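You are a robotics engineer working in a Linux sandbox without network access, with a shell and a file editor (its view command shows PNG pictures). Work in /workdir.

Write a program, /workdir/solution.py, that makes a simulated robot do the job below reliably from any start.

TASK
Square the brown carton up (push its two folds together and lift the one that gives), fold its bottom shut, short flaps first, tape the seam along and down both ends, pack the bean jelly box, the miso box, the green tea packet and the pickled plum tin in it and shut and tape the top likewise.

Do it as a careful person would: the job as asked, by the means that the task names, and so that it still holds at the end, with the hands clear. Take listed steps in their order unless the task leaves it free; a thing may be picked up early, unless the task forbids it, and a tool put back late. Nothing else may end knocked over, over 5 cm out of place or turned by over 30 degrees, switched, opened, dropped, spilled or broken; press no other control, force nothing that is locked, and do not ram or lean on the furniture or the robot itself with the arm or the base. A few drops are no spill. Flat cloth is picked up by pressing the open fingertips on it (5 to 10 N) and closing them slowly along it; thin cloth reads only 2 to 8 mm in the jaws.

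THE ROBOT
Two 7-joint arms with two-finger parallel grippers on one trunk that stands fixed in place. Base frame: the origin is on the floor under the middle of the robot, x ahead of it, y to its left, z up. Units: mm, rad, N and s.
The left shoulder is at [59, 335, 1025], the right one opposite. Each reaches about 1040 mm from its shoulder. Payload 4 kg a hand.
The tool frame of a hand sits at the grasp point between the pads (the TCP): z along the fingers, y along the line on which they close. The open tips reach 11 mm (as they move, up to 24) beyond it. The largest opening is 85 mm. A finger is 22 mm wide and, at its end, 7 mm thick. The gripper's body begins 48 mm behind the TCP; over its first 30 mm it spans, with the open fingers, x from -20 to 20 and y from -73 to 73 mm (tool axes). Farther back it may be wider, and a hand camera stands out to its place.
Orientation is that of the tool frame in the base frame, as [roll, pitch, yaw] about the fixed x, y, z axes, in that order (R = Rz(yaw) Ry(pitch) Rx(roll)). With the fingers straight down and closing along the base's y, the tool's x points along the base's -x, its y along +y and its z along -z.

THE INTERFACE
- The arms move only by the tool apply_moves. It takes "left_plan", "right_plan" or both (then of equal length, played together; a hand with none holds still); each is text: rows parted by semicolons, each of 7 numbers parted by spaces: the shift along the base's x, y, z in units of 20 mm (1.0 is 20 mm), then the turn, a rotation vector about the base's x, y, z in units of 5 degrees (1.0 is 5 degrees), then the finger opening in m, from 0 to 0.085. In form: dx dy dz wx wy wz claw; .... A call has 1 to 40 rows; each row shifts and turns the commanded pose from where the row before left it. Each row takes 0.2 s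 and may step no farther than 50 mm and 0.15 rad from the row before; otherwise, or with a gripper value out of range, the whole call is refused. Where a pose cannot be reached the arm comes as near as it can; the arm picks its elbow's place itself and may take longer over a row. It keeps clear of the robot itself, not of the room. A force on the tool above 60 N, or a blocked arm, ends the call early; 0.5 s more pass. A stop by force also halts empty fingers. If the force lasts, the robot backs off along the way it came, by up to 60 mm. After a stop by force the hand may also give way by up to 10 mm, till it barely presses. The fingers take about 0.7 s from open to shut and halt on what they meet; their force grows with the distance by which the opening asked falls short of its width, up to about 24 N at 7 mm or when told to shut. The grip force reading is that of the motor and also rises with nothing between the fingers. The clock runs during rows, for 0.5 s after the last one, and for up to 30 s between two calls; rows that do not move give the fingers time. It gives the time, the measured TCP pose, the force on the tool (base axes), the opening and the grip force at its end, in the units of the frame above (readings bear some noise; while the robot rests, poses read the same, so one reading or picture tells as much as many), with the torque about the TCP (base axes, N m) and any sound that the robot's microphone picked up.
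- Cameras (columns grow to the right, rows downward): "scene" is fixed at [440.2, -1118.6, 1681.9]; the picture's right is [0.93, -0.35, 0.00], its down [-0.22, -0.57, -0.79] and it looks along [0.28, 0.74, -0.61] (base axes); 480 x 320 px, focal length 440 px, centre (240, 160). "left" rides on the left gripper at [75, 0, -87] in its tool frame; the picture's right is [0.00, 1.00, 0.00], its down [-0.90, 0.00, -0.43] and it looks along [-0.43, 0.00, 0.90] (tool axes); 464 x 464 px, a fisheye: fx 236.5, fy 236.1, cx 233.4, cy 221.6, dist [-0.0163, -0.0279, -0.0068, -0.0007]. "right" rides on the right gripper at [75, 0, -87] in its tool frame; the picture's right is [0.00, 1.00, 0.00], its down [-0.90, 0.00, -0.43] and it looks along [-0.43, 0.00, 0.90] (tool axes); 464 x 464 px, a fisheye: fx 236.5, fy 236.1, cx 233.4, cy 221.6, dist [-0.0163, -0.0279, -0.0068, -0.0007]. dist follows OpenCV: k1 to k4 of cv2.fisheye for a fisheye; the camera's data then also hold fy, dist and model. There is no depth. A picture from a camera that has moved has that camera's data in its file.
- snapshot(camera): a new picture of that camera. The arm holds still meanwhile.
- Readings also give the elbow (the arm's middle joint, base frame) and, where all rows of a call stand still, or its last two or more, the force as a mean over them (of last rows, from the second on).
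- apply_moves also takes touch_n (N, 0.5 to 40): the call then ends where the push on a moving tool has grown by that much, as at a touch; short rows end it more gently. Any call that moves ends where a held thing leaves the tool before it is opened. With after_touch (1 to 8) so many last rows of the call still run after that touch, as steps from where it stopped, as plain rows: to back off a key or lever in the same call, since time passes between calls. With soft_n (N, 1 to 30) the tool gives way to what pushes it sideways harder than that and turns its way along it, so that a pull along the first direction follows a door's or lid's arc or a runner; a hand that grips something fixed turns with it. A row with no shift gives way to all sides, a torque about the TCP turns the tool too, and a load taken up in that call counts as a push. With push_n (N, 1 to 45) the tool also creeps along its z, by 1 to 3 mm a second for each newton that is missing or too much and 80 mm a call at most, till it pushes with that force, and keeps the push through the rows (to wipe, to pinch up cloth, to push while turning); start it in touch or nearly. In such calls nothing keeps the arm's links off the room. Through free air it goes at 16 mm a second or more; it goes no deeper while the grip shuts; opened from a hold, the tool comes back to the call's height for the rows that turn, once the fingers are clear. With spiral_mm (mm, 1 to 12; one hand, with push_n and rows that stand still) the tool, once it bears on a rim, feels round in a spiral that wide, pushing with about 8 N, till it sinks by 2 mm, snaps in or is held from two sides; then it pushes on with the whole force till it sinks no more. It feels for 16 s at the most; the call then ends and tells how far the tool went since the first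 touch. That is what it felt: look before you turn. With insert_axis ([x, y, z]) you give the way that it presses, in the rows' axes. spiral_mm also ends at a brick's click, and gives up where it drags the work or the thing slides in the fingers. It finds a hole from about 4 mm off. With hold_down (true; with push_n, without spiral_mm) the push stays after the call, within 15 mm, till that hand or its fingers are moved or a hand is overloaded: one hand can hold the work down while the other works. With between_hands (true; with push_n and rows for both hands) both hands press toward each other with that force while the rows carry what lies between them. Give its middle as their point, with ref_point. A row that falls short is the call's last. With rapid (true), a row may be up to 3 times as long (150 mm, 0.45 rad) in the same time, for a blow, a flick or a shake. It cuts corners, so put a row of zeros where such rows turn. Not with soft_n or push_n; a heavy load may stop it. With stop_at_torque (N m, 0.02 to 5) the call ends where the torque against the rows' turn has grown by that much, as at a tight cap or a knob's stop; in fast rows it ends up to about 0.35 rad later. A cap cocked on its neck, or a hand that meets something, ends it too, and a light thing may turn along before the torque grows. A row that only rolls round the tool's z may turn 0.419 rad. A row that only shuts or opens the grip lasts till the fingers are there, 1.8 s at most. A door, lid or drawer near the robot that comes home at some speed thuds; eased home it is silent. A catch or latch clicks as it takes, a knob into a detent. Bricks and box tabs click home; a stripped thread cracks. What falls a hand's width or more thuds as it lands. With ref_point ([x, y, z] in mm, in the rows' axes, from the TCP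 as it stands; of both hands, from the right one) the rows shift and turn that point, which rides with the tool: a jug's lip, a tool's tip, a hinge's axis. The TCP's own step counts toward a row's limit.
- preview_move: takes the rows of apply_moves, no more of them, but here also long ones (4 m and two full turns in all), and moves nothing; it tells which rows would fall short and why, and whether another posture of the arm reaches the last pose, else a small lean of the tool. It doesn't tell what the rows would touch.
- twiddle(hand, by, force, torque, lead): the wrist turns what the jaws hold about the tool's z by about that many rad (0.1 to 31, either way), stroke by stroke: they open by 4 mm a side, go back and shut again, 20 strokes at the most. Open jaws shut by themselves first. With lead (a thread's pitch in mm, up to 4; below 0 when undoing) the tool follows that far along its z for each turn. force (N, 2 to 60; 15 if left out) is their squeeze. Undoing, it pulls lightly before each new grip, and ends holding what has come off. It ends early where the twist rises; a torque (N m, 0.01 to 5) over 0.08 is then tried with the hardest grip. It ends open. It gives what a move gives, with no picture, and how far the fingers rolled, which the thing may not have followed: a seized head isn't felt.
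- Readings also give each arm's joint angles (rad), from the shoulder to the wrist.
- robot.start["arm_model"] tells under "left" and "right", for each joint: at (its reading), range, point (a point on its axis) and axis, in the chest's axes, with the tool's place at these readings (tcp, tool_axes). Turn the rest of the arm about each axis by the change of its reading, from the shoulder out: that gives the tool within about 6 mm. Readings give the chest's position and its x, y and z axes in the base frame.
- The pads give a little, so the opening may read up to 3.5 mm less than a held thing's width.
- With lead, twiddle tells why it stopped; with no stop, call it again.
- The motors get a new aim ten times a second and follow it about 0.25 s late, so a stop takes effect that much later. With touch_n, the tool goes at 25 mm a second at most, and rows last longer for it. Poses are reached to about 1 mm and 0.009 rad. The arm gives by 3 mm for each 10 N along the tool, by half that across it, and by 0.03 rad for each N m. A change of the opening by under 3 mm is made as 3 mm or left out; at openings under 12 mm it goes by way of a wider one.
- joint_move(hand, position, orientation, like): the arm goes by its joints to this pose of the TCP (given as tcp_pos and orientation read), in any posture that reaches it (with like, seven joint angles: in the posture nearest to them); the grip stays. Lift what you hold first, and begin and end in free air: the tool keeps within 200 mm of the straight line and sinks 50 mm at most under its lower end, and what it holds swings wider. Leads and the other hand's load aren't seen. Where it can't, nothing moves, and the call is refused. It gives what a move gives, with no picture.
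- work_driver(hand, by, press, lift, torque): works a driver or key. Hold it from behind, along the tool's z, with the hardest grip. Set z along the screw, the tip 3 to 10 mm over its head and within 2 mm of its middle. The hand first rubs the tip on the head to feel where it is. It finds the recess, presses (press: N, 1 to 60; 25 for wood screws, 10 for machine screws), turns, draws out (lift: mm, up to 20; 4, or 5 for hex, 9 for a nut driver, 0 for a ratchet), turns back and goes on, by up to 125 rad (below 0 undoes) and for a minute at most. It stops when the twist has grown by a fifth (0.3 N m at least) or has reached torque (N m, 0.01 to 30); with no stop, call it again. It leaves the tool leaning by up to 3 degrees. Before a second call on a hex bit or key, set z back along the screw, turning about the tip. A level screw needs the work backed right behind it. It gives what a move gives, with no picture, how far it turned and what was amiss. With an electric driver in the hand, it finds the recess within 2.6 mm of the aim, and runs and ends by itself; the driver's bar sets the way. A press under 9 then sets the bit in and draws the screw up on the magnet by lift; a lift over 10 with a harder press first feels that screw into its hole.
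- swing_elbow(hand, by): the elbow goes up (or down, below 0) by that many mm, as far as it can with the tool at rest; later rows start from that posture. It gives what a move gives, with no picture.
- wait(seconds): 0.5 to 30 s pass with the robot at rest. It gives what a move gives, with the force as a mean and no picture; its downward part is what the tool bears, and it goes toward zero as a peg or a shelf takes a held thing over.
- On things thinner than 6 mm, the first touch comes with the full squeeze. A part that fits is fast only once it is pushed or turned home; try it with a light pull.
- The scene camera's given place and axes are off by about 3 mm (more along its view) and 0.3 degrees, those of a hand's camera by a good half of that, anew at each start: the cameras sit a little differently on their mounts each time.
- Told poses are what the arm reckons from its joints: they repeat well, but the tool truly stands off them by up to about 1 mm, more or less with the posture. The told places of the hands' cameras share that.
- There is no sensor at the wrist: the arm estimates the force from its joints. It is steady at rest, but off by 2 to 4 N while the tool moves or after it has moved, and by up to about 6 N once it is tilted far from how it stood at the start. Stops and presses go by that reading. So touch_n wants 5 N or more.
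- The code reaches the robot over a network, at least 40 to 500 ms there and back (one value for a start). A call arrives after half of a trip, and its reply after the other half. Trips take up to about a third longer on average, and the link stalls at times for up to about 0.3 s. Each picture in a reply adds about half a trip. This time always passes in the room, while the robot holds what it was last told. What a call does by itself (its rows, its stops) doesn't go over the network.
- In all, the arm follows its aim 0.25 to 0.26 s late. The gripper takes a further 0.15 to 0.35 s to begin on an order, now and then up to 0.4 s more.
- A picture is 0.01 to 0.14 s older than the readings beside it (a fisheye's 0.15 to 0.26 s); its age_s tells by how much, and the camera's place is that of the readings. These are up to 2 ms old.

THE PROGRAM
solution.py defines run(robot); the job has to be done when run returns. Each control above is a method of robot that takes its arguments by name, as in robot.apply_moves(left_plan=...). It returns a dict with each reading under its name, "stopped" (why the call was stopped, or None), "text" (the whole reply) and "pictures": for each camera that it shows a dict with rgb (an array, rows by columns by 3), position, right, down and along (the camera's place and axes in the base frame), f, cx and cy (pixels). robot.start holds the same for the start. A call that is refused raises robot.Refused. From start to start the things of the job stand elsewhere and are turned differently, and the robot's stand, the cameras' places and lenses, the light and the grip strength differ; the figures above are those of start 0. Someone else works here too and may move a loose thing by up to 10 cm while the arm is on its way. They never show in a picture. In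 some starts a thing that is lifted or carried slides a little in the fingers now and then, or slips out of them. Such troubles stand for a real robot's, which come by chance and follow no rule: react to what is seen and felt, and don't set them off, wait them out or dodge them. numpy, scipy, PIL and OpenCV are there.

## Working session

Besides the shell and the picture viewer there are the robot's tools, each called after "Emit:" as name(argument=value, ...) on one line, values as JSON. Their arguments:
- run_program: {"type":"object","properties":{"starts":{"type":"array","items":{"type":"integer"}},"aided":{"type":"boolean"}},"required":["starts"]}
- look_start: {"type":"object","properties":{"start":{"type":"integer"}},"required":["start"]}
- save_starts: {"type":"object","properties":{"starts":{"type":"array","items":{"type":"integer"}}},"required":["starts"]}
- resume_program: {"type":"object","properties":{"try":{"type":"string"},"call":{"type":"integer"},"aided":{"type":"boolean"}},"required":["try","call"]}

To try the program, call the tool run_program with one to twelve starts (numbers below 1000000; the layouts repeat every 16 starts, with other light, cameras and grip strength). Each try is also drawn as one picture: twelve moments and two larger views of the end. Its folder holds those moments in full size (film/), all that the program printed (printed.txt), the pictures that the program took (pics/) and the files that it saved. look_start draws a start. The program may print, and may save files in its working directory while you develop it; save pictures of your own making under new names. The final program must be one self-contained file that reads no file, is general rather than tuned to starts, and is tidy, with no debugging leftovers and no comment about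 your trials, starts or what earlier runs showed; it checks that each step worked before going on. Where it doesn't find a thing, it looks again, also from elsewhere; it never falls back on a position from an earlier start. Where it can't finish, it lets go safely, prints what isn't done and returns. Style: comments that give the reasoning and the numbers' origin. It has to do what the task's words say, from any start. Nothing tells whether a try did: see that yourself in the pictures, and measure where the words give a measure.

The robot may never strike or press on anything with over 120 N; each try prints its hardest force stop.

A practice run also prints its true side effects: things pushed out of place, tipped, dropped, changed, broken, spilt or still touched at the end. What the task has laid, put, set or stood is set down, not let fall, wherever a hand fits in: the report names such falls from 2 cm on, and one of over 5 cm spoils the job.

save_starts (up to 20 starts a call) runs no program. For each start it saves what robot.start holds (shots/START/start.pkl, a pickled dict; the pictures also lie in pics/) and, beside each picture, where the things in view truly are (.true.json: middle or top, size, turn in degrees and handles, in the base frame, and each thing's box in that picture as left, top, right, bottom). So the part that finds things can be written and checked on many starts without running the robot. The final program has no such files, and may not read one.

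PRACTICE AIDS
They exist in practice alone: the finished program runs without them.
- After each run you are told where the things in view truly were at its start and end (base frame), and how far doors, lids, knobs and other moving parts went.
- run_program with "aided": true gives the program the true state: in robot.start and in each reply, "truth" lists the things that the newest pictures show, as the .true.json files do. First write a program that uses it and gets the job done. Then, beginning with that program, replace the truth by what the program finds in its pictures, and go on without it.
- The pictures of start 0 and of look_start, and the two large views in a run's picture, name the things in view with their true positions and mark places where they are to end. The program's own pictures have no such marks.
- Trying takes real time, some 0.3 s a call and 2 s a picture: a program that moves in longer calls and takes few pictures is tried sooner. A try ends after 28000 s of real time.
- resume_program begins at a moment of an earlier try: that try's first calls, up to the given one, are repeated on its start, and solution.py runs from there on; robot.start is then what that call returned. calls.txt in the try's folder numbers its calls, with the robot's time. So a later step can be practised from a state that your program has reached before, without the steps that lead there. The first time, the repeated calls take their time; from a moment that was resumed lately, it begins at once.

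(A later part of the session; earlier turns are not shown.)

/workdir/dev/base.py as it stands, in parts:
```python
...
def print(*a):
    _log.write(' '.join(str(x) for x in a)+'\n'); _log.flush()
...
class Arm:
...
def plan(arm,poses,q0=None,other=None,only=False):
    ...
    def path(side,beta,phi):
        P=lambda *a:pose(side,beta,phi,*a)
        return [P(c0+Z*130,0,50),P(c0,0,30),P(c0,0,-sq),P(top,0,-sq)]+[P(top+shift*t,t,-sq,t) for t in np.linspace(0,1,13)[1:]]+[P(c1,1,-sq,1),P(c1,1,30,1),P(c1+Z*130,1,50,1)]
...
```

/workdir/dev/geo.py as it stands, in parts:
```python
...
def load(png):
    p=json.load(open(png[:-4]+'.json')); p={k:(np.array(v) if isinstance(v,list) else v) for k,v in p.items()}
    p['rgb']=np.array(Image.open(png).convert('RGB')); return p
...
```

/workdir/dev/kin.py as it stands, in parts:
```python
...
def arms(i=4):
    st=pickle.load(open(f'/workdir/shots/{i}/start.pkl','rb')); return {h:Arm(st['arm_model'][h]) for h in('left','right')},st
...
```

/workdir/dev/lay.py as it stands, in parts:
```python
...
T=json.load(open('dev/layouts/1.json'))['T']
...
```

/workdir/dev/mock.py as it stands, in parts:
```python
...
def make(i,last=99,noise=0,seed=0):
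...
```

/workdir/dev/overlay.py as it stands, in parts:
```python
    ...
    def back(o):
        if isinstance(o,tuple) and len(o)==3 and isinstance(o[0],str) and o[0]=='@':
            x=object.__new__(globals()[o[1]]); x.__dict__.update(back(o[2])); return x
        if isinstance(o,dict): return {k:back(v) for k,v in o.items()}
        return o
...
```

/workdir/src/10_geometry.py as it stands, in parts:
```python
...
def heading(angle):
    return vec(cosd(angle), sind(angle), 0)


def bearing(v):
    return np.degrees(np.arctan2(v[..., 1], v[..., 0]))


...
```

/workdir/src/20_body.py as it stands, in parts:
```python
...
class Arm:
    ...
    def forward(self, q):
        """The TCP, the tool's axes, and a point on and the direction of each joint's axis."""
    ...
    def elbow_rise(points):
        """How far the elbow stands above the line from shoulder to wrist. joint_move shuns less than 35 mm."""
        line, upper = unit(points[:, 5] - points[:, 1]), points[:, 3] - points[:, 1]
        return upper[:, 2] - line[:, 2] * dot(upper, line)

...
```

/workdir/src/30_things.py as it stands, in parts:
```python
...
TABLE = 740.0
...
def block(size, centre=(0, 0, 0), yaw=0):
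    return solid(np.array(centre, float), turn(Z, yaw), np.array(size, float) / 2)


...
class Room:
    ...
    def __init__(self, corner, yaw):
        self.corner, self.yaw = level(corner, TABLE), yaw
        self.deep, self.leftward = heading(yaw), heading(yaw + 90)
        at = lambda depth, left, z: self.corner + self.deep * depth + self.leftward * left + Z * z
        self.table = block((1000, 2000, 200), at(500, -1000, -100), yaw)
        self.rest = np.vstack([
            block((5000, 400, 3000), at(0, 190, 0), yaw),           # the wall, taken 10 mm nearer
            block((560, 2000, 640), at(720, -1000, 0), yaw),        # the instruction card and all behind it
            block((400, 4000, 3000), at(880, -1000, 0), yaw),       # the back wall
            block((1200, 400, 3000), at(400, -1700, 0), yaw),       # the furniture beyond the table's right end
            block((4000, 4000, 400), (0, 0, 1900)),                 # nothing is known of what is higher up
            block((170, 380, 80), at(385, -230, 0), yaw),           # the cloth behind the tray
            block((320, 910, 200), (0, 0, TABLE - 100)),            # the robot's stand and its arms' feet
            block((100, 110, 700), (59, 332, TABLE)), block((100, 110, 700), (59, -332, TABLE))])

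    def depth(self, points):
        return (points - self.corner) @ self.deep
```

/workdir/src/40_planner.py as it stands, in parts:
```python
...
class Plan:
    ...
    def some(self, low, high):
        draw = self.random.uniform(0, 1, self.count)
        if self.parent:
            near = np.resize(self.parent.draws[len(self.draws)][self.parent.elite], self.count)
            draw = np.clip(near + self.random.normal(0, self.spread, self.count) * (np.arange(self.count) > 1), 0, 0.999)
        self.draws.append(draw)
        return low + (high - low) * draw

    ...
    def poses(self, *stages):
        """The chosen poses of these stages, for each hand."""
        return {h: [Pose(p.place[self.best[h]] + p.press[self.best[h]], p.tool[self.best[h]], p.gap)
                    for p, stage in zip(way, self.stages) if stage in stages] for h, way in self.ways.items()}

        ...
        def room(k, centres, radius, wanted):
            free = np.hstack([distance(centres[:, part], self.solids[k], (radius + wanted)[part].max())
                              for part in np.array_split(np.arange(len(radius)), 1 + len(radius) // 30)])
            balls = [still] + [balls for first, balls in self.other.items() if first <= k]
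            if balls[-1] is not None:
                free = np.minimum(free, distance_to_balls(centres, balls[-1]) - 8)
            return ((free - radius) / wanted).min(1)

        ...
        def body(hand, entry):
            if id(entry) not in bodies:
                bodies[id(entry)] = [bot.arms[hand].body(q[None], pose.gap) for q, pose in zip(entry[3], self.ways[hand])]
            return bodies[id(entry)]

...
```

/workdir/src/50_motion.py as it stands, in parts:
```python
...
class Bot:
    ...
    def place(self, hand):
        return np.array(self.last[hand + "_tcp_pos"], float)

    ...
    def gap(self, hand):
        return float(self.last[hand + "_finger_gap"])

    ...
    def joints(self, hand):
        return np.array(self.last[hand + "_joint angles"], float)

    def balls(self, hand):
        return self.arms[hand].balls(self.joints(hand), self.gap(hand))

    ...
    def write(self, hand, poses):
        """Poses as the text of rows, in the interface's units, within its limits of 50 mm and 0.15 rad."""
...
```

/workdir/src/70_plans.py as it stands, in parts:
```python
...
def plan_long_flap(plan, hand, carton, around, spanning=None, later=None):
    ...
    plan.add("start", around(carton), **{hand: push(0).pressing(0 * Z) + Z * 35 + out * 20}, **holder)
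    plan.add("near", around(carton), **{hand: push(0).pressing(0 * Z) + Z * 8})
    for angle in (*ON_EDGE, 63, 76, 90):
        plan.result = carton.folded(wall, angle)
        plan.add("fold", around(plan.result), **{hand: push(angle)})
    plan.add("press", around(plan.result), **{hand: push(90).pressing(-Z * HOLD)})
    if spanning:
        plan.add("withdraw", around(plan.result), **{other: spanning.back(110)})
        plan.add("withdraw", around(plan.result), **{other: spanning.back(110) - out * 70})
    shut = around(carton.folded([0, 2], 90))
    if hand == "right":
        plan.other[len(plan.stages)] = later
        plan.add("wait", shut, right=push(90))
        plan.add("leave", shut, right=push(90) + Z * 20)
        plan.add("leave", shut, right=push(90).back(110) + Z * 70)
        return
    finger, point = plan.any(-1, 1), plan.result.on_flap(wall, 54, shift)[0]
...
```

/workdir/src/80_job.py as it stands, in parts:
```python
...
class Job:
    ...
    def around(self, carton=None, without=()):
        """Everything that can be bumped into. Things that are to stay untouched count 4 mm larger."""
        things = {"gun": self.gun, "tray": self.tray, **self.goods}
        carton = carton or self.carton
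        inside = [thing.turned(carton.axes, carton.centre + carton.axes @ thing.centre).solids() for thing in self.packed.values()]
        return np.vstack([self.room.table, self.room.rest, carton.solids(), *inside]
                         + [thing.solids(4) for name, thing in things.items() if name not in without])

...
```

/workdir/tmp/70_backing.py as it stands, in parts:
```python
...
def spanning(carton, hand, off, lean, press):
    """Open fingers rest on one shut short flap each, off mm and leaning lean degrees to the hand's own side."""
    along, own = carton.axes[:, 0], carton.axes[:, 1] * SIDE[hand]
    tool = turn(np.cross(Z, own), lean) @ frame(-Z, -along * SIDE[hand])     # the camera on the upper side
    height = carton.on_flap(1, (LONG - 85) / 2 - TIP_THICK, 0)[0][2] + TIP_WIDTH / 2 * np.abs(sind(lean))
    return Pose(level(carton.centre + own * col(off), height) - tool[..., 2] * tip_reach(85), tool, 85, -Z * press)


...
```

```bash
cd /workdir; cat dev/overlay.py dev/mock.py dev/build.py dev/logs.sh dev/shots.py
```

```text
# ================= DEV OVERLAY =================
import pickle, time, json, base64, traceback
np.set_printoptions(precision=1, suppress=True, linewidth=220)
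_log=open('log.txt','w') if not globals().get('MOCK') else None
def log(*a):
    s=' '.join(str(x) for x in a)
    if _log: _log.write(s+'\n'); _log.flush()
    else: LOG.append(s)
A=lambda *a:np.array(a,float)
_call=Bot.call
def call(self,control,**kw):
    q0=np.round(self.joints(kw['hand']),2).tolist() if 'hand' in kw else 0
    try: _call(self,control,**kw)
    except Exception as e: self.n+=1; log('   REFUSED',control,str(e)[:60],kw.get('hand'),q0,np.round(kw.get('like',0),2).tolist()); raise
    self.n=getattr(self,'n',0)+1
    for t_ in self.last.get('truth',[]) if control=='snapshot' else []: self.T[t_['name']]=t_
    known=('clock','left_','right_','chest','left joints','right joints','stops so far')
    ex=' | '.join(l.split('; the commanded')[0] for l in self.last['text'].split('\n') if l and not l.startswith(known))
    if control=='joint_move':
        e=np.abs(self.joints(kw['hand'])-kw['like']).max()
        if e>.35 or self.last['stopped']: log('   jm',kw['hand'],'off by %.2f'%e,q0,np.round(kw['like'],2).tolist(),np.round(self.joints(kw['hand']),2).tolist(),ex[:150])
    elif control=='apply_moves': self.ex=getattr(self,'ex','')+ex
Bot.call=call
_go=Bot.go
def go(self,ways,*a,**kw):
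    self.ex=''
    try: return _go(self,ways,*a,**kw)
    finally:
        if VERBOSE and (getattr(self,'tag','') not in('','near','leave') or self.ex or max(norm(self.place(h)-ways[h][-1].place) for h in ways)>3): log('  %3d %5.0f %-9s'%(self.n,self.last['clock'],getattr(self,'tag','')[:9]),' '.join('%s e%s F%s g%.0f%s'%(h[0].upper(),np.round(self.place(h)-ways[h][-1].place).astype(int),np.round(self.force(h)).astype(int),self.gap(h),self.qd.get(h,'')) for h in ways),self.ex[:130])
        self.tag=''; self.qd={}
Bot.go=go; Bot.qd={}
_play=Bot.play
def play(self,plan,*st,**kw):
    st=[s_ for s_ in st if s_ in plan.stages]
    if len(st)>1 and set(st[:-1])&set(FILM):
        for s_ in st: r=play(self,plan,s_,**kw)
        return r
    self.tag='+'.join(st); r=_play(self,plan,*st,**kw)
    k=max(i for i,s in enumerate(plan.stages) if s in st)
    for h in [kw['only']] if kw.get('only') else plan.ways:
        d=np.abs(self.joints(h)-plan.joints[h][k]).max()
        if d>.25: log('      joints of',h,'off plan by %.2f'%d,np.round(self.joints(h),2).tolist(),np.round(plan.joints[h][k],2).tolist())
    if set(st)&set(FILM): self.job.film(st)
    return r
Bot.play=play
def explain(p,bot):
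    out=[]; name=lambda k:next(s for s in p.stages[k:] if s)+str(k)
    if not p.best:
        for h,way in p.ways.items():
            arm=bot.arms[h]; sc=np.minimum(1,np.min([arm.stretch(q.place+q.press,q.tool) for q in way],0)); t=[h,'reach',int((sc>.05).sum())]
            for k in range(len(way)):
                al=np.flatnonzero(sc>.05)
                if not len(al): break
                c,r,w=p.placed(arm,h,k,al); v=(distance(c,p.solids[k])-r)/w; sc[al]=np.minimum(sc[al],v.min(1)); n=int((sc>.05).sum())
                if n<.6*len(al):
                    i=v.min(1).argmax(); j=v[i].argmin(); t+=[name(k),n,'b%s s%d'%(arm.hand(way[k].gap)[j,:3].astype(int),np.argmin([distance(c[i,j][None],x[None])[0] for x in p.solids[k]]))]
            out.append(' '.join(map(str,t)))
        return ' ; '.join(out)
    B={}
    for h,way in p.ways.items():
        arm=bot.arms[h]; i=p.best[h]; B[h]=[]
        for k,q in enumerate(way):
            c,sz=arm.body(p.joints[h][k][None],q.gap); c=c[0]; B[h].append((c,sz)); v=(distance(c,p.solids[k])-sz[:,0])/sz[:,1]; j=v.argmin()
            bn=lambda j:'link%d'%j if j<len(LINKS) else str(arm.hand(q.gap)[j-len(LINKS),:3].astype(int))
            out+=[(v[j],'%s %s %s s%d'%(h[0],name(k),bn(j),np.argmin([distance(c[j][None],x[None])[0] for x in p.solids[k]]))),(arm.stretch((q.place+q.press)[i],q.tool[i]),h[0]+' reach '+name(k)),(arm.ease(p.joints[h][k][None])[0],h[0]+' ease '+name(k)+str(np.round(p.joints[h][k],1)))]
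            still=([bot.balls(OTHER[h])]+[b for f,b in p.other.items() if f<=k])[-1]
            if len(p.ways)==1 and still is not None:
                v=(distance_to_balls(c,still)-8-sz[:,0])/sz[:,1]; out.append((v.min(),'%s still %s %s'%(h[0],name(k),bn(v.argmin()))))
    if len(B)==2:
        for k,((c,s_),(d,t)) in enumerate(zip(B['left'],B['right'])):
            v=(cdist(c,d)-s_[:,:1]-t[:,0]-8)/np.maximum(s_[:,1:],t[:,1]); i,j=np.unravel_index(v.argmin(),v.shape); out.append((v.min(),'apart %s %s-%s'%(name(k),'link%d'%i if i<8 else bot.arms['left'].hand(p.ways['left'][k].gap)[i-8,:3].astype(int),'link%d'%j if j<8 else bot.arms['right'].hand(p.ways['right'][k].gap)[j-8,:3].astype(int))))
    seen=set(); r=[]
    for v,t in sorted(out):
        key=t[:5] if t.split()[1] in('reach','ease','still') or t.startswith('apart') else t[0]
        if key not in seen and len(r)<3 and v<1: seen.add(key); r.append('%.2f %s'%(v,t))
    return ' ; '.join(r)
_choose=Plan.choose
def choose(self,bot):
    _choose(self,bot); t='%.2f'%self.score if self.best else 'reach'
    if self.parent or self.count>1000: bot.tried[-1]+='>'+t; bot.plans[-1]=max(self,bot.plans[-1],key=lambda p:p.merit)
    else: bot.tried.append(t); bot.plans.append(self)
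    return self
Plan.choose=choose
_best=best_plan
def best_plan(bot,what,plans,*a):
    bot.tried=[]; bot.plans=[]; t=time.time()
    try: p=_best(bot,what,plans,*a)
    except Trouble:
        log(' PLAN FAIL',what,bot.tried)
        for q in bot.plans[:6]: log('      why:',explain(q,bot))
        raise
    d=lambda h:(lambda z:'%s az%d ln%d'%(h[0],bearing(-z),np.degrees(np.arccos(-z[2]))))(p.ways[h][len(p.stages)//2].tool[p.best[h]][:,2])
    if what!='stand back' or p.score<.7: log(' plan',what,'=%.2f'%p.score,' '.join(bot.tried),'%.0fs'%(time.time()-t),[d(h) for h in p.ways])
    if p.score<.7: log('      why:',explain(p,bot))
    bot.plan=p; return p
def snap(self,cam):
    b=self.bot; b.call('snapshot',camera=cam); b.cur={t['name']:t for t in b.last.get('truth',[])}
    self.shots.append(dict(n=b.n,cam=cam,step=self.stepname,pic={k:v for k,v in b.last['pictures'][cam].items() if k!='rgb'},jpg=cv2.imencode('.png',b.last['pictures'][cam]['rgb'])[1],truth=b.cur,
        q={h:b.joints(h) for h in HANDS},gap={h:b.gap(h) for h in HANDS},carton=self.carton and dict(self.carton.__dict__),grip=getattr(self,'grip',None)))
    pickle.dump(self.shots[-1],open('shot%03d.pkl'%b.n,'wb')); return b.cur
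def flaps_text(T):
    return ' '.join('%s=%g'%(''.join(w[:2] for w in n.split()[2:]),t['now']) for n,t in T.items() if 'now' in t and (n.endswith('left wall') or 'flap' in n and abs(t['now'])>.9))
def film(self,st):
    T=snap(self,'scene'); c=truth_carton(T); o=''
    if c is not None:
        c=renamed(c,self.carton); d=(c.centre-self.carton.centre)@self.carton.axes; o='off %s %s'%(np.round(d).astype(int),np.round(np.degrees(rotvec(self.carton.axes.T@c.axes))).astype(int))
    log('      ##',flaps_text(T),o)
    if c is not None and self.stepname[:4] in('shut','tape') and norm(d)>28: raise Trouble('DEV: carton went astray')
Job.film=film
def truth_carton(T,old=None):
    from scipy.optimize import least_squares
    P={n[13:]:t for n,t in T.items() if n.startswith('brown carton ') and 'pivot' in t}; names=('front','left','back','right')
    if len(P)<3 or not any('wall' in n for n in P) or not any('flap' in n for n in P): return None
    w=next(n for n in P if 'wall' in n); skew=P[w]['now']; skew=180-skew if w=='back wall' else skew
    flaps=np.array([[P.get('%s %s flap'%(n,m),{}).get('now',np.nan) for n in names] for m in('bottom','top')],float)
    def res(x):
        c=Carton(x[:3],Rotation.from_rotvec(x[3:]).as_matrix(),skew); r=[]
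        for n,t in P.items():
            i=names.index(n.split()[0]); mid,out,_,_=c.wall(i)
            if 'wall' in n: r+=[mid+out*CARD/2-t['centre'],(-c.axes[:,2]-t['axis'])*100]
            else:
                e=int('top' in n); r+=[c.flap(i,e)[0]+out*CARD/2-t['pivot'],(np.cross(out,c.axes[:,2])*(2*e-1)-t['axis'])*100]
        return np.concatenate(r)
    up=-unit(A(*P[w]['axis'])); o=np.cross(up,[.3,.5,.81])
    f=min((least_squares(res,np.r_[P[w]['centre'],rotvec(frame(up,turn(up,a)@o))],max_nfev=15) for a in(0,120,240)),key=lambda f:f.cost)
    if np.abs(f.fun).max()>4: log('   truth fit residual',np.abs(f.fun).max())
    return Carton(f.x[:3],Rotation.from_rotvec(f.x[3:]).as_matrix(),skew,flaps)
def renamed(c,old):
    """the same carton in the naming nearest to old"""
    best=None
    for sa,su in itertools.product((1,-1),repeat=2):
        al,up=c.axes[:,0]*sa,c.axes[:,2]*su; ax=np.column_stack([al,np.cross(up,al),up]); f=c.flaps[::su]
        f=f[:,[0 if sa*su>0 else 2,1 if sa>0 else 3,2 if sa*su>0 else 0,3 if sa>0 else 1]]
        o=Carton(c.centre,ax,c.skew if su>0 else 180-c.skew,f); s=np.trace(ax.T@old.axes)
        if best is None or s>best[0]: best=s,o
    o=best[1]; o.flaps=np.where(np.isnan(o.flaps),old.flaps,o.flaps); return o
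def change(a,b): return norm(a.centre-b.centre),np.degrees(norm(rotvec(a.axes@b.axes.T)))
def true_thing(name,t):
    c=A(*t['centre'])
    if 'gun' in name: return Thing(GUN_BLOCKS,c,turn(Z,t['yaw'])@turn(Y,t['tilt']))
    if 'tray' in name: return Thing(block(TRAY),c,turn(Z,t['yaw']))
    return goods(name,c,t['yaw'])
def t_carton(self):
    T={}
    for cam in('left','right','scene'):
        T.update(snap(self,cam)); c=truth_carton(T,self.carton)
        if c is not None and cam!='left': break
    if c is None: log('   carton not seen'); return False
    if self.carton is None: self.carton=c; c.flaps=np.nan_to_num(c.flaps); return True
    c=renamed(c,self.carton); d=change(c,self.carton)
    if d[0]>2.5 or d[1]>1 or abs(c.skew-self.carton.skew)>1: log('   carton off by',c.centre-self.carton.centre,'%.1f deg'%d[1],flaps_text(T))
    self.carton=c; return d[0]>3 or d[1]>1.5
def t_gun(self):
    t=snap(self,'right').get('red tape gun')
    if not t: return False
    g=true_thing('gun',t); d=change(g,self.gun); self.gun=g; return d[0]>3 or d[1]>2
def t_goods(self,name):
    T={**snap(self,'left'),**snap(self,'right')}
    if name not in T: return False
    g=true_thing(name,T[name]); d=change(g,self.goods[name]); self.goods[name]=g; return d[0]>3 or d[1]>3
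def t_grip(self):
    b=self.bot; t=snap(self,'right')['red tape gun']; g=self.grip
    # the gun can only pivot about the closing line and slide: solve from its centre and tilt
    c=(A(*t['centre'])-b.place('right'))@b.tool('right'); c0=-g[0]@g[1]
    log('   grip: gun centre in tool',c,'expected',c0,'yaw/tilt',t['yaw'],t['tilt'],'gap',b.gap('right'))
    a=np.degrees(np.arctan2(c[0],c[2])-np.arctan2(c0[0],c0[2]))
    if abs(a)>3: self.hold_gun((g[0],g[1]@turn(Y,-a))); log('   pivoted by %.1f'%a); return True
    return False
def t_survey(self):
    b=self.bot; st=b.robot.start; r=self.room=find_room([View(p,None) for p in st['pictures'].values()]); log('room',r.corner,r.yaw)
    solids=np.vstack([r.table+np.r_[0,0,70,np.zeros(12)],r.rest])
    for h,left in(('left',-330),('right',-950)):
        tg=r.corner+r.deep*170+r.leftward*left; home=bearing(b.arms[h].shoulder-tg)
        b.begin(best_plan(b,'look',((plan_look,b,h,tg,solids,85,(300,420),(home-50,home+50),(0,n)) for n in(20,45,65))),solids); snap(self,h)
    snap(self,'scene'); T=b.T
    self.gun=true_thing('gun',T['red tape gun']); self.tray=true_thing('tray',T['green tray']); self.goods={n:true_thing(n,T[n]) for n in GOODS}
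    self.carton=truth_carton(T,None); self.carton.flaps=np.nan_to_num(self.carton.flaps)
    json.dump(dict(T=T,room=[r.corner.tolist(),r.yaw]),open('layout.json','w'))
if TRUTH: Job.see_carton,Job.see_gun,Job.see_goods,Job.see_grip,Job.survey=t_carton,t_gun,t_goods,t_grip,t_survey
def state(job):
    def plain(o):
        if isinstance(o,(Carton,Thing,Room,Pose)): return ('@',type(o).__name__,plain(o.__dict__))
        if isinstance(o,dict): return {k:plain(v) for k,v in o.items()}
        return o
    return plain({**{k:v for k,v in job.__dict__.items() if k not in('bot','shots')},'_told':job.bot.told,'_carry':job.bot.carrying,'_n':job.bot.n})
def restore(job,s):
    def back(o):
        if isinstance(o,tuple) and len(o)==3 and isinstance(o[0],str) and o[0]=='@':
            x=object.__new__(globals()[o[1]]); x.__dict__.update(back(o[2])); return x
        if isinstance(o,dict): return {k:back(v) for k,v in o.items()}
        return o
    s=back(s); b=job.bot; b.told,b.carrying,b.n=s.pop('_told'),s.pop('_carry'),s.pop('_n'); job.__dict__.update(s); job.hold_gun(s.get('grip'))
def run(robot):
    first=0
    if RESUME:
        first,s,start=pickle.loads(base64.b64decode(RESUME)); robot.start.update(start)
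    job=Job(robot); b=job.bot; b.n=0; b.job=job; job.shots=[]; b.T={t['name']:t for t in robot.start.get('truth',[])}
    if RESUME: restore(job,s)
    keep={k:robot.start[k] for k in('arm_model','chest position','chest axes')}
    for k,(name,step) in list(enumerate(job.steps()))[first:LAST+1]:
        if not globals().get('MOCK'): pickle.dump((k,state(job),keep),open('state%02d.pkl'%k,'wb'))
        log('== %d %s  call %d  t=%.0f'%(k,name,b.n,b.last['clock'])); job.stepname=name
        try: step()
        except Exception as e:
            log('FAILED',k,name,repr(e)[:200],'' if isinstance(e,Trouble) else traceback.format_exc()[-700:]); return job
        if k==1: log('   spot',job.spot,job.seam)
    if not globals().get('MOCK'): pickle.dump((k+1,state(job),keep),open('state%02d.pkl'%(k+1),'wb'))
    log('== END call %d t=%.0f'%(b.n,b.last['clock']),b.heard); return job

_route=find_route
def find_route(arm,start,goal,*a):
    r=_route(arm,start,goal,*a)
    if r is None: log('   no route',np.round(start,2).tolist(),np.round(goal,2).tolist())
    return r
import sys,json,pickle,glob,re,time,os; sys.path.insert(0,'/workdir/dev'); os.environ['OMP_NUM_THREADS']=os.environ['OPENBLAS_NUM_THREADS']='1'
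import numpy as np, build
from scipy.spatial.transform import Rotation as Rot
def make(i,last=99,noise=0,seed=0):
    G={}; exec(compile(build.dev(last,verbose=False,mock=True),'sol','exec'),G); st=pickle.load(open(f'/workdir/shots/{i}/start.pkl','rb')); rng=np.random.default_rng(seed)
    class R:
        class Refused(Exception): pass
        def __init__(s):
            s.start=st; s.arm={h:G['Arm'](st,h) for h in G['HANDS']}; s.q={h:np.array(st[h+'_joint angles']) for h in s.arm}; s.g={h:85 for h in s.arm}; s.t=0
            s.cmd={h:(np.array(st[h+'_tcp_pos']),Rot.from_euler('xyz',st[h+'_orientation']).as_matrix()) for h in s.arm}
        def out(s):
            o=dict(text='',stopped=None,clock=s.t)
            for h in s.arm: o.update({h+'_tcp_pos':s.cmd[h][0],h+'_orientation':Rot.from_matrix(s.cmd[h][1]).as_euler('xyz'),h+'_finger_gap':s.g[h],h+'_force':[0,0,0],h+'_joint angles':s.q[h],h+'_finger_force':0})
            return o
        def apply_moves(s,**k):
            for h in s.arm:
                if h+'_plan' in k:
                    rows=np.array([[float(x) for x in r.split()] for r in k[h+'_plan'].split(';')])
                    for r in rows:
                        s.cmd[h]=(s.cmd[h][0]+r[:3]*20,Rot.from_rotvec(np.radians(r[3:6]*5)).as_matrix()@s.cmd[h][1]); s.g[h]=r[6]*1000
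                        s.q[h]=s.arm[h].track(s.q[h][None],*s.cmd[h],2)[0][0]
            s.t+=len(rows)*.2+.8; return s.out()
        def wait(s,seconds): s.t+=seconds; return s.out()
        def joint_move(s,hand,position,orientation,like):
            s.q[hand]=np.array(like); s.cmd[hand]=(np.array(position),Rot.from_euler('xyz',orientation).as_matrix()); s.t+=3.3; return s.out()
    J=G['Job']; L=json.load(open(f'/workdir/dev/layouts/{i}.json')); T=L['T']
    def survey(s):
        s.room=G['Room'](np.array(L['room'][0]),L['room'][1]); tt=G['true_thing']
        s.gun=tt('gun',T['red tape gun']); s.tray=tt('tray',T['green tray']); s.goods={n:tt(n,T[n]) for n in G['GOODS']}
        s.carton=G['truth_carton'](T,None); s.carton.flaps=np.nan_to_num(s.carton.flaps)
    J.survey=survey
    if os.environ.get('STAND'):
        def stand(s): s.carton=G['Carton'](s.spot,G['turn'](G['Z'],s.seam),90).resting()
        J.bring_within_reach=stand; J.square=lambda s:None; qt=J.quarter_turn; J.quarter_turn=lambda s,i,e=None:qt(s,i,e) if i else None
    for n in dir(J):
        if n.startswith('see_'): setattr(J,n,lambda s,*a,**k:False)
        if n.startswith('check_'): setattr(J,n,lambda s,*a,**k:True)
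    return G,R()
def one(a):
    i,last=a; G,r=make(i,last); t=time.time(); G['run'](r); open(f'/workdir/tmp/mock{i}.txt','w').write('\n'.join(G['LOG'])+'\n'); L=G['LOG']
    sc=[];k=None
    for l in L:
        if l.startswith('=='): k=l.split()[1]
        if l.startswith(' plan'):
            v=float(re.search(r'=(\d\.\d\d)',l).group(1))
            if v<.65: sc.append('%s:%s=%.2f'%(k,l.split()[1],v))
    f=max([n for n,l in enumerate(L) if 'PLAN FAIL' in l],default=None); sc+=['SLID']*sum('plan slide' in l for l in L)
    return '%2d %s %s | %s (%.0fs)'%(i,next((l.strip() for l in L if 'spot' in l),''),' '.join(sc),L[-1][:700],time.time()-t)+(''.join('\n     '+l[:250] for l in L[f:-1]) if f and 'no way' in L[-1] or "get at" in L[-1] else '')
if __name__=='__main__':
    from multiprocessing import Pool
    ids=[int(x) for x in sys.argv[1].split(',')] if sys.argv[1]!='all' else range(16); last=int(sys.argv[2]) if len(sys.argv)>2 else 99
    for s in Pool(2).imap(one,[(i,last) for i in ids]): print(s,flush=True)
import sys,glob,base64,argparse,pickle,py_compile
def source(): return ''.join(open(f).read() for f in sorted(glob.glob('/workdir/src/*.py')))
def dev(last=99,truth=True,resume='',film=(),verbose=True,mock=False,extra=''):
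    return source()+'\nLAST=%d; TRUTH=%r; RESUME=%r; FILM=%r; VERBOSE=%r; MOCK=%r; LOG=[]\n'%(last,truth,resume,tuple(film),verbose,mock)+open('/workdir/dev/overlay.py').read()+extra
if __name__=='__main__':
    a=argparse.ArgumentParser(); a.add_argument('--final',action='store_true'); a.add_argument('--last',type=int,default=99); a.add_argument('--see',action='store_true'); a.add_argument('--resume',nargs=2); a.add_argument('--film',default=''); a.add_argument('--extra'); a=a.parse_args()
    r=''
    if a.resume:
        rr=a.resume[0].split('_'); d=glob.glob('/workdir/runs/%03d_*%s'%(int(rr[0]),'start'+rr[1] if rr[1:] else ''))[0]; raw=open(d+'/state%02d.pkl'%int(a.resume[1]),'rb').read(); r=base64.b64encode(raw).decode(); print(d.split('/')[-1],'call',pickle.loads(raw)[1]['_n'])
    open('/workdir/solution.py','w').write(source() if a.final else dev(a.last,not a.see,r,a.film.split(','),extra=open(a.extra).read() if a.extra else ''))
    py_compile.compile('/workdir/solution.py',doraise=True)
#!/bin/bash
# logs of the last run (all starts), from step $1 on
n=$(ls /workdir/runs | tail -1 | cut -c1-3); n=${3:-$n}
for d in /workdir/runs/${n}_*; do echo "#### $d"; awk -v k=${1:-0} '/^== [0-9]/{on=($2>=k)} /^FAILED/{on=1} on' $d/log.txt | cut -c1-${2:-200}; done
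import sys,glob,pickle,cv2,numpy as np
# dev/shots.py RUN n1,n2,.. [scale] [crop] [cols]
rr=sys.argv[1].split('_'); d=glob.glob('/workdir/runs/%03d_*%s'%(int(rr[0]),'start'+rr[1] if rr[1:] else ''))[0]; sc=float(sys.argv[3]) if len(sys.argv)>3 else 1; k=tuple(map(int,sys.argv[4].split(','))) if len(sys.argv)>4 and sys.argv[4]!='-' else None; cols=int(sys.argv[5]) if len(sys.argv)>5 else 3
ims=[]
for n in sys.argv[2].split(','):
    s=pickle.load(open(d+'/shot%03d.pkl'%int(n),'rb')); im=cv2.imdecode(s['jpg'],1)[...,::-1]
    if k and s['cam']=='scene': im=im[k[1]:k[3],k[0]:k[2]]
    z=sc if s['cam']=='scene' or not k else 1
    im=cv2.resize(im,None,fx=z,fy=z,interpolation=cv2.INTER_CUBIC).copy(); cv2.putText(im,n+s['cam'],(3,14),0,.5,(0,255,255)); ims.append(im)
h=max(i.shape[0] for i in ims); w=max(i.shape[1] for i in ims); ims=[np.pad(i,((0,h-i.shape[0]),(0,w-i.shape[1]),(0,0))) for i in ims]; cols=min(cols,len(ims))
while len(ims)%cols: ims.append(ims[0]*0)
cv2.imwrite('/workdir/tmp/m.png',np.vstack([np.hstack(ims[k:k+cols]) for k in range(0,len(ims),cols)]))
```

```bash
cd /workdir; cat tmp/mock12.txt | cut -c1-260; echo; cat tmp/mock11.txt | cut -c1-260
```

```text
== 0 find the things  call 0  t=0
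== 1 choose where to work  call 0  t=0
   spot [ 330.7 -540.   740. ] -33.0
== 2 bring the carton within reach  call 0  t=0
 PLAN FAIL square the carton ['-22.52', '-22.17', '-19.37']
      why: -3.82 l ease raise21[ 1.3  1.8 -1.4 -0.6  0.2  0.9  0.7] ; -1.92 l raise22 [-7 -3 19] s0 ; -1.00 l reach raise19
      why: -3.40 l ease let go30[ 0.7  1.6  1.4 -0.5  1.2 -0.7  1.5] ; -2.14 l raise23 [ 87 -12 -91] s0 ; -0.96 l reach raise19
      why: -3.80 l raise18 [-7  3 19] s0 ; -1.48 l ease raise24[ 1.1  1.6 -2.4 -0.2  1.5  0.6  2.2] ; -0.94 l reach raise24
 plan slide the carton =1.00 1.00 0s ['r az-57 ln0']
   no route [-0.1, 0.3, 0.61, 1.43, -0.17, 1.47, -2.43] [-1.27, 0.91, -0.71, 1.24, -2.55, -1.2, -0.69]
   no route [-0.1, 0.3, 0.61, 1.43, -0.17, 1.47, -2.43] [-1.27, 0.91, -0.71, 1.24, -2.55, -1.2, -0.69]
   no route [-0.1, 0.3, 0.61, 1.43, -0.17, 1.47, -2.43] [-1.27, 0.91, -0.71, 1.24, -2.55, -1.2, -0.69]
   no route [-0.1, 0.3, 0.61, 1.43, -0.17, 1.47, -2.43] [-1.27, 0.91, -0.71, 1.24, -2.55, -1.2, -0.69]
   no route [-0.1, 0.3, 0.61, 1.43, -0.17, 1.47, -2.43] [-1.27, 0.91, -0.71, 1.24, -2.55, -1.2, -0.69]
   no route [-0.1, 0.3, 0.61, 1.43, -0.17, 1.47, -2.43] [-1.27, 0.91, -0.71, 1.24, -2.55, -1.2, -0.69]
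FAILED 2 bring the carton within reach Trouble('no free way for the arms') 

== 0 find the things  call 0  t=0
== 1 choose where to work  call 0  t=0
   spot [637.7 235.5 740. ] -42.0
== 2 bring the carton within reach  call 0  t=0
 plan square the carton =0.42 0.42>0.42>0.42>0.42>0.42>0.42 14s ['l az127 ln31', 'r az-110 ln58']
      why: 0.42 r raise17 [-7 21  7] s19 ; 0.67 l raise15 [-7 -3 19] s13
== 3 square the carton  call 0  t=0
 plan square the carton =0.42 0.42>0.42>0.42>0.42>0.42>0.42 0.40>0.41>0.41>0.41>0.41>0.42 0.42>0.42>0.42>0.42>0.42>0.42 46s ['l az127 ln34', 'r az-111 ln59']
      why: 0.42 r raise17 [-7 21  7] s19 ; 0.67 l raise15 [-7 -3 19] s13
== 4 stand the carton bottom up  call 17  t=69
 plan turn the carton =1.00 1.00 1s ['l az121 ln47', 'r az-110 ln76']
== 5 put it in place  call 30  t=108
== 6 shut the bottom  call 30  t=108
 plan fold the short flaps =0.54 -2.03>-1.81>-1.69 0.25>0.25>0.27>0.51>0.51>0.54 -9.03 -2.77>-1.94>-4.17 11s ['l az138 ln5', 'r az-138 ln30']
      why: 0.54 r reach leave22 ; 0.57 r fold10 [  56    0 -112] s12 ; 0.65 r ease start0[ 0.4  0.8 -0.5  0.9 -2.8 -0.7  0.1]
 PLAN FAIL fold a long flap ['-0.11>0.27>0.27>0.27>0.27>0.27']
      why: 0.27 l reach leave20 ; 0.34 apart fold8 [-42  15 -93]-[ -7  40 -45]
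FAILED 6 shut the bottom Trouble('no way to fold a long flap') 
```

```bash
cd /workdir; cat > tmp/dbg12.py <<'E'
import sys; sys.path.insert(0,'dev'); import mock, numpy as np
G,r=mock.make(12,2); job=G['run'](r); b=job.bot; print('\n'.join(l[:200] for l in G['LOG'][-3:]))
p=b.plan; print('left',b.place('left'),b.joints('left'), b.last['left_tcp_pos']); print('right',b.place('right'), p.poses('start')['right'][0].place)
arm=b.arms['right']; solids=job.around(); other=b.balls('left')
q=np.linspace(b.joints('right'),p.joints['right'][0],12)
c,s=arm.body(q,80)
print((G['distance'](c,solids,100)-s[:,0]).min(1)); print((G['distance_to_balls'](c,other)-s[:,0]).min(1)); print(arm.elbow_rise(arm.forward(q)[2]))
print(b.arms['left'].forward(b.joints('left')[None])[2][0][[1,3,5]])
print(arm.forward(q[[0,-1]])[2][:,[1,3,5]])
E
python tmp/dbg12.py
```

```text
   no route [-0.1, 0.3, 0.61, 1.43, -0.17, 1.47, -2.43] [-1.27, 0.91, -0.71, 1.24, -2.55, -1.2, -0.69]
   no route [-0.1, 0.3, 0.61, 1.43, -0.17, 1.47, -2.43] [-1.27, 0.91, -0.71, 1.24, -2.55, -1.2, -0.69]
FAILED 2 bring the carton within reach Trouble('no free way for the arms') 
left [ 292.5 -382.6  983.3] [ 1.4  0.7  0.3  1.3 -0.7  0.5  1.3] [ 292.5 -382.6  983.3]
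right [ 426.3 -548.3 1082.9] [ 405.8 -792.9  864. ]
[  43.3   40.6   37.9   34.9   31.3   27.    14.7  -18.   -49.  -105.8  -29.6   29. ]
[52.7 46.7 42.5 40.6 41.4 44.9 51.2 58.5 65.2 74.5 86.1 98.3]
[171.8 179.4 186.6 193.  198.2 201.6 203.  202.  198.4 191.9 182.5 170.3]
[[  65.2  330.9 1024.8]
 [ 110.9   64.  1346.8]
 [ 252.  -186.3 1219.2]]
[[[  59.4 -335.3 1024.8]
  [ 185.4 -349.3 1426. ]
  [ 426.2 -548.6 1392.4]]

 [[  54.8 -331.6 1024.8]
  [ 151.7 -647.2 1285.6]
  [ 406.3 -793.8 1173.5]]]
```

```bash
cd /workdir; cat >> tmp/dbg12.py <<'E'
d=np.array([G['distance'](c,x[None])-s[:,0] for x in solids]); print(d.min(2).argmin(0), d.min(0).argmin(1))
print(arm.forward(q)[0]); print(job.room.corner,job.room.yaw, job.room.depth(arm.forward(q)[0]), job.carton.centre, job.gun.centre)
E
python tmp/dbg12.py | tail -16
```

```text
  [ 151.7 -647.2 1285.6]
  [ 406.3 -793.8 1173.5]]]
[9 9 9 9 9 9 2 2 2 2 2 9] [ 0  0  0  0  0  0 46 46 11  9 25  0]
[[ 426.3 -548.3 1082.9]
 [ 532.4 -551.3 1072.4]
 [ 626.1 -567.  1083. ]
 [ 697.7 -604.2 1107.1]
 [ 739.1 -665.7 1132.1]
 [ 745.2 -745.5 1143.8]
 [ 716.1 -829.4 1130.8]
 [ 658.4 -898.3 1089.1]
 [ 584.3 -933.7 1024.3]
 [ 509.6 -925.1  951.6]
 [ 447.8 -873.6  891.7]
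 [ 405.8 -792.9  864. ]]
[663. -38. 740.] -45.0 [193.5 270.6 348.  424.9 497.6 558.4 597.2 605.  577.8 518.8 438.7 352. ] [ 305.7 -666.3  746.4] [ 124.6 -885.4  769. ]
```

```bash
cd /workdir; cat >> tmp/dbg12.py <<'E'
s0=b.joints('right'); g0=p.joints['right'][0]
def cl(q):
    c,s=arm.body(q,80); 
    own=G['norm'](c[:, :3, None] - c[:, None, 8::3]).min((1, 2)) - 75
    return np.round([(G['distance'](c,solids,100)-s[:,0]).min(1),(G['distance_to_balls'](c,other)-s[:,0]).min(1),own]).astype(int)
a=s0.copy(); a[5]=0; bb=a.copy(); bb[4]=g0[4]; bb[6]=g0[6]; cc=bb.copy(); cc[5]=g0[5]
for u,v in((s0,a),(a,bb),(bb,cc),(cc,g0)): print(cl(np.linspace(u,v,12)))
print(b.gap('right'))
E
python tmp/dbg12.py | tail -13
```

```text
[[ 43  43  43  43  43  43  43  43  43  43  43  43]
 [ 53  53  53  53  53  53  53  53  53  53  53  53]
 [232 260 275 282 289 296 302 307 312 315 318 320]]
[[ 43  43  43  43  43  43  43  43  43  43  43  43]
 [ 53  53  53  53  53  53  53  53  53  53  53  53]
 [320 320 320 320 320 320 320 320 320 320 320 320]]
[[ 43  43  43  43  43  43  43  43  43  43  43  43]
 [ 53  53  53  53  53  53  53  53  53  53  53  53]
 [320 319 317 314 311 307 303 299 294 288 281 263]]
[[ 43  41  38  35  31  27  23  20  20  21  25  29]
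 [ 53  47  43  41  41  45  51  58  65  75  86  98]
 [263 265 266 267 269 270 271 272 274 275 276 277]]
80.0
```

```bash
cd /workdir; cat >> tmp/dbg12.py <<'E'
print('----')
c,s=arm.body(np.linspace(cc,g0,12),80)
d=np.array([G['distance'](c,x[None])-s[:,0] for x in solids]); print(d.min(2).argmin(0), d.min(0).argmin(1))
rng=np.random.default_rng(0); qq=g0+rng.normal(0,.15,(20,7)); print(cl(qq)[0])
print(G['_route'](arm,s0,g0,80,solids,other,0))
E
python tmp/dbg12.py | sed -n '/----/,$p'
```

```text
----
[9 9 9 9 9 9 9 9 9 9 9 9] [0 0 0 0 0 0 0 0 0 0 0 0]
[ 28  24 -11  21   5  26 -49  23  30  29  30  24   1  20  30   4 -19  17  -4  22]
None
```

```bash
cd /workdir; python - <<'E'
import re
p='src/30_things.py'; s=open(p).read()
s=s.replace("block((100, 110, 700), (59, 332, TABLE)), block((100, 110, 700), (59, -332, TABLE))","block((100, 110, 640), (59, 332, TABLE)), block((100, 110, 640), (59, -332, TABLE))")
open(p,'w').write(s)
p='src/70_plans.py'; s=open(p).read()
s=s.replace("""**{other: spanning.back(110) - out * 70})""","""**{other: spanning.back(110) + heading(bearing(-out) + plan.some(-90, 90)) * 70})""")
open(p,'w').write(s)
E
time timeout 570 python dev/mock.py 12,11,3,10
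```

```text
12 spot [ 330.7 -540.   740. ] -33.0 2:square=0.59 SLID | FAILED 7 take the tape gun Trouble('no way to tape the seam')  (59s)
      PLAN FAIL tape the seam ['-2.32>-2.31', '-2.31>-2.31', '-2.31>-2.31']
           why: -2.37 r cut49 [-84   0 -30] s9 ; 0.16 r ease let go60[-2.1  0.1 -0.   2.1 -0.4  2.   0.2]
           why: -2.55 r cut51 [-84   0 -30] s9 ; -0.11 r ease leave57[-3.  -0.  -0.8  2.1 -0.4  2.   0.2] ; 0.23 r reach start0
           why: -2.31 r cut50 [-84   0 -30] s9 ; -0.14 r ease start0[-1.1  1.  -0.1  0.5 -1.1  2.1 -1.6] ; 0.69 r reach start0
11 spot [637.7 235.5 740. ] -42.0 2:square=0.42 3:square=0.42 6:fold=0.47 7:tape=0.50 | FAILED 7 take the tape gun Trouble('no way to take the tape gun')  (168s)
      PLAN FAIL take the tape gun ['reach']
           why: right reach 0
 3 spot [ 373.8 -565.9  740. ] -33.0 SLID | FAILED 7 take the tape gun Trouble('no way to tape the seam')  (42s)
      PLAN FAIL tape the seam ['-0.88>-0.87>-0.87', '-0.88>-0.87>-0.87', '-0.87>-0.87>-0.87']
           why: -0.82 r cut47 [-84   0 -30] s9 ; -0.35 r ease start0[-0.9  0.9  0.4  0.5 -1.4  2.1 -1.4] ; 0.63 r reach start0
           why: -0.14 r ease leave53[-1.8 -0.   0.1  2.1 -0.5  1.9  0. ] ; -0.13 r leave48 [-84   0 -30] s9 ; 0.44 r reach start0
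           why: -0.87 r cut50 [-84   0 -30] s9 ; -0.09 r ease start0[-1.1  1.   0.1  0.5 -1.2  2.1 -1.4] ; 0.60 r reach start0
10 spot [592.8 208.  740. ] -42.0 2:square=0.45 3:square=0.45 4:turn=0.59 | FAILED 7 take the tape gun Trouble('no way to take the tape gun')  (85s)
      PLAN FAIL take the tape gun ['reach']
           why: right reach 0
real	3m7.142s
user	5m51.418s
sys	0m0.755s
```

```bash
cd /workdir; cat dev/lay.py; python - <<'E'
import json,numpy as np
for i in range(16):
    L=json.load(open(f'/workdir/dev/layouts/{i}.json')); T=L['T']; g=T['red tape gun']; t=T['green tray']
    c=np.array(g['centre']); y=np.radians(g['yaw']); h=c+np.array([np.cos(y),np.sin(y),0])*-48+np.array([-np.sin(y),np.cos(y),0])*-18
    print(i,np.round(L['room'][0][:2]),L['room'][1],'gun',np.round(c[:2]),g['yaw'],'dR %.0f bearing %.0f dL %.0f'%(np.hypot(*(h[:2]-[59,-335])),np.degrees(np.arctan2(h[1]+335,h[0]-59)),np.hypot(*(h[:2]-[59,335]))),'tray',np.round(t['centre'][:2]),t['yaw'],'dL %.0f dR %.0f'%(np.hypot(*(np.array(t['centre'][:2])-[59,335])),np.hypot(*(np.array(t['centre'][:2])-[59,-335]))))
E
```

```text
import json,numpy as np,sys; sys.path.insert(0,'dev'); import mock
for i in range(16):
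    G,r=mock.make(i); j=G['Job'](r); j.survey(); R=j.room
    f=lambda p:'(%4.0f,%5.0f)'%((np.array(p)-R.corner)@R.deep,(np.array(p)-R.corner)@R.leftward)
    w=lambda v,p=180:G['wrap'](G['bearing'](v)-R.yaw,p); k=j.carton
    print('%2d'%i,'yaw %3.0f'%R.yaw,'carton',f(k.centre),'%3.0f'%w(k.axes[:,2]),'tray',f(j.tray.centre),'%3.0f'%w(j.tray.axes[:,0]),'gun',f(j.gun.centre),'%4.0f'%w(j.gun.axes[:,0],360),'Ls',f([59,335,0]),'Rs',f([59,-335,0]))
T=json.load(open('dev/layouts/1.json'))['T']
for n in T:
    if 'flap' in n: print(n,T[n].get('size'))
0 [491. 484.] 0.0 gun [ 704. -489.] 14.737087165209907 dR 630 bearing -17 dL 1045 tray [654. 160.] -95.0 dL 620 dR 774
1 [491. 485.] 0.0 gun [ 687. -464.] 5.086339773893248 dR 602 bearing -15 dL 1007 tray [653. 207.] 168.0 dL 608 dR 804
2 [501. 493.] -1.0 gun [ 688. -491.] -2.8642602357365283 dR 605 bearing -16 dL 1023 tray [631. 184.] 3.0 dL 592 dR 772
3 [692. -78.] -45.0 gun [ 137. -928.] -40.22937975477237 dR 576 bearing -87 dL 1246 tray [ 606. -383.] -26.0 dL 903 dR 549
4 [499. 589.] -1.0 gun [ 705. -434.] -8.0 dR 606 bearing -10 dL 982 tray [659. 261.] -91.0 dL 605 dR 846
5 [496. 492.] -1.0 gun [ 722. -468.] -14.318943162193912 dR 627 bearing -13 dL 1014 tray [641. 154.] -91.0 dL 609 dR 760
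6 [501. 492.] -1.0 gun [ 688. -453.] -4.0 dR 595 bearing -13 dL 990 tray [646. 144.] -92.0 dL 617 dR 758
7 [504. 503.] -1.0 gun [ 705. -482.] -5.213450654249936 dR 618 bearing -15 dL 1023 tray [645. 185.] 100.0 dL 605 dR 783
8 [667. -28.] -45.0 gun [ 167. -838.] -51.68668351907216 dR 481 bearing -82 dL 1149 tray [ 598. -329.] -57.0 dL 855 dR 539
9 [487. 494.] 0.0 gun [ 699. -475.] -22.0 dR 605 bearing -13 dL 1000 tray [649. 134.] -89.0 dL 623 dR 754
10 [ 49. 656.] 44.0 gun [846. 140.] 45.73528482890236 dR 877 bearing 29 dL 803 tray [377. 541.] -46.0 dL 379 dR 932
11 [ 72. 688.] 45.0 gun [894. 142.] 36.844196317158676 dR 917 bearing 28 dL 842 tray [422. 564.] -47.0 dL 429 dR 970
12 [663. -38.] -45.0 gun [ 125. -885.] -54.025005168436834 dR 523 bearing -87 dL 1192 tray [ 545. -373.] -138.0 dL 859 dR 487
13 [ 77. 644.] 43.0 gun [915.  88.] 48.56082050008359 dR 917 bearing 24 dL 888 tray [431. 502.] -45.0 dL 408 dR 916
14 [492. 490.] 0.0 gun [ 716. -436.] -3.0 dR 619 bearing -11 dL 994 tray [655. 146.] -94.0 dL 625 dR 766
15 [503. 512.] -1.0 gun [ 710. -484.] -3.9803592397800993 dR 624 bearing -15 dL 1028 tray [653. 139.] -90.0 dL 626 dR 760
```

Emit:
look_start(start=11)

```text
clock: 0.0
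left_tcp_pos: [352.8, 526.2, 1010.2]
left_orientation: [-3.141, -0.002, -3.14]
left_force: [0.0, 0.0, 0.0]
left_wrist_torque: [0.0, 0.0, 0.0]
left_finger_gap: 85.1
left_finger_force: 0.0
left_joint angles: [-0.19, 0.15, 0.469, 1.829, -0.073, 1.18, -2.461]
left_elbow: [123.9, 347.9, 1440.2]
right_tcp_pos: [376.1, 5.4, 1053.8]
right_orientation: [3.141, 0.0, -3.14]
right_force: [0.0, 0.0, 0.0]
right_wrist_torque: [0.0, 0.0, 0.0]
right_finger_gap: 85.1
right_finger_force: 0.2
right_joint angles: [0.819, 0.367, 0.01, 1.379, -0.003, 1.396, 2.334]
right_elbow: [167.0, -224.0, 1418.0]
chest position: [0.0, 0.1, 1025.0]
chest axes: [[1.0, 0.0002, 0.0], [-0.0002, 1.0, 0.0], [0.0, 0.0, 1.0]]
pictures: runs/046_start11/pics/000_scene.png, runs/046_start11/pics/000_right.png, runs/046_start11/pics/000_left.png
```

Emit:
look_start(start=12)

```text
clock: 0.0
left_tcp_pos: [375.0, -33.3, 1047.5]
left_orientation: [-3.141, 0.0, -3.142]
left_force: [0.0, 0.0, 0.0]
left_wrist_torque: [0.0, 0.0, 0.0]
left_finger_gap: 85.2
left_finger_force: 0.1
left_joint angles: [0.888, 0.417, 0.054, 1.321, -0.023, 1.403, 2.307]
left_elbow: [172.0, 200.9, 1409.1]
right_tcp_pos: [426.3, -548.3, 1082.9]
right_orientation: [-3.142, 0.0, 3.141]
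right_force: [0.0, 0.0, 0.0]
right_wrist_torque: [0.0, 0.0, 0.0]
right_finger_gap: 85.2
right_finger_force: 0.0
right_joint angles: [-0.101, 0.297, 0.614, 1.431, -0.171, 1.468, -2.429]
right_elbow: [185.0, -349.2, 1425.9]
chest position: [-0.1, 0.0, 1024.8]
chest axes: [[1.0, 0.0, 0.0], [0.0, 1.0, 0.0], [0.0, 0.0, 1.0]]
pictures: runs/047_start12/pics/000_scene.png, runs/047_start12/pics/000_right.png, runs/047_start12/pics/000_left.png
```

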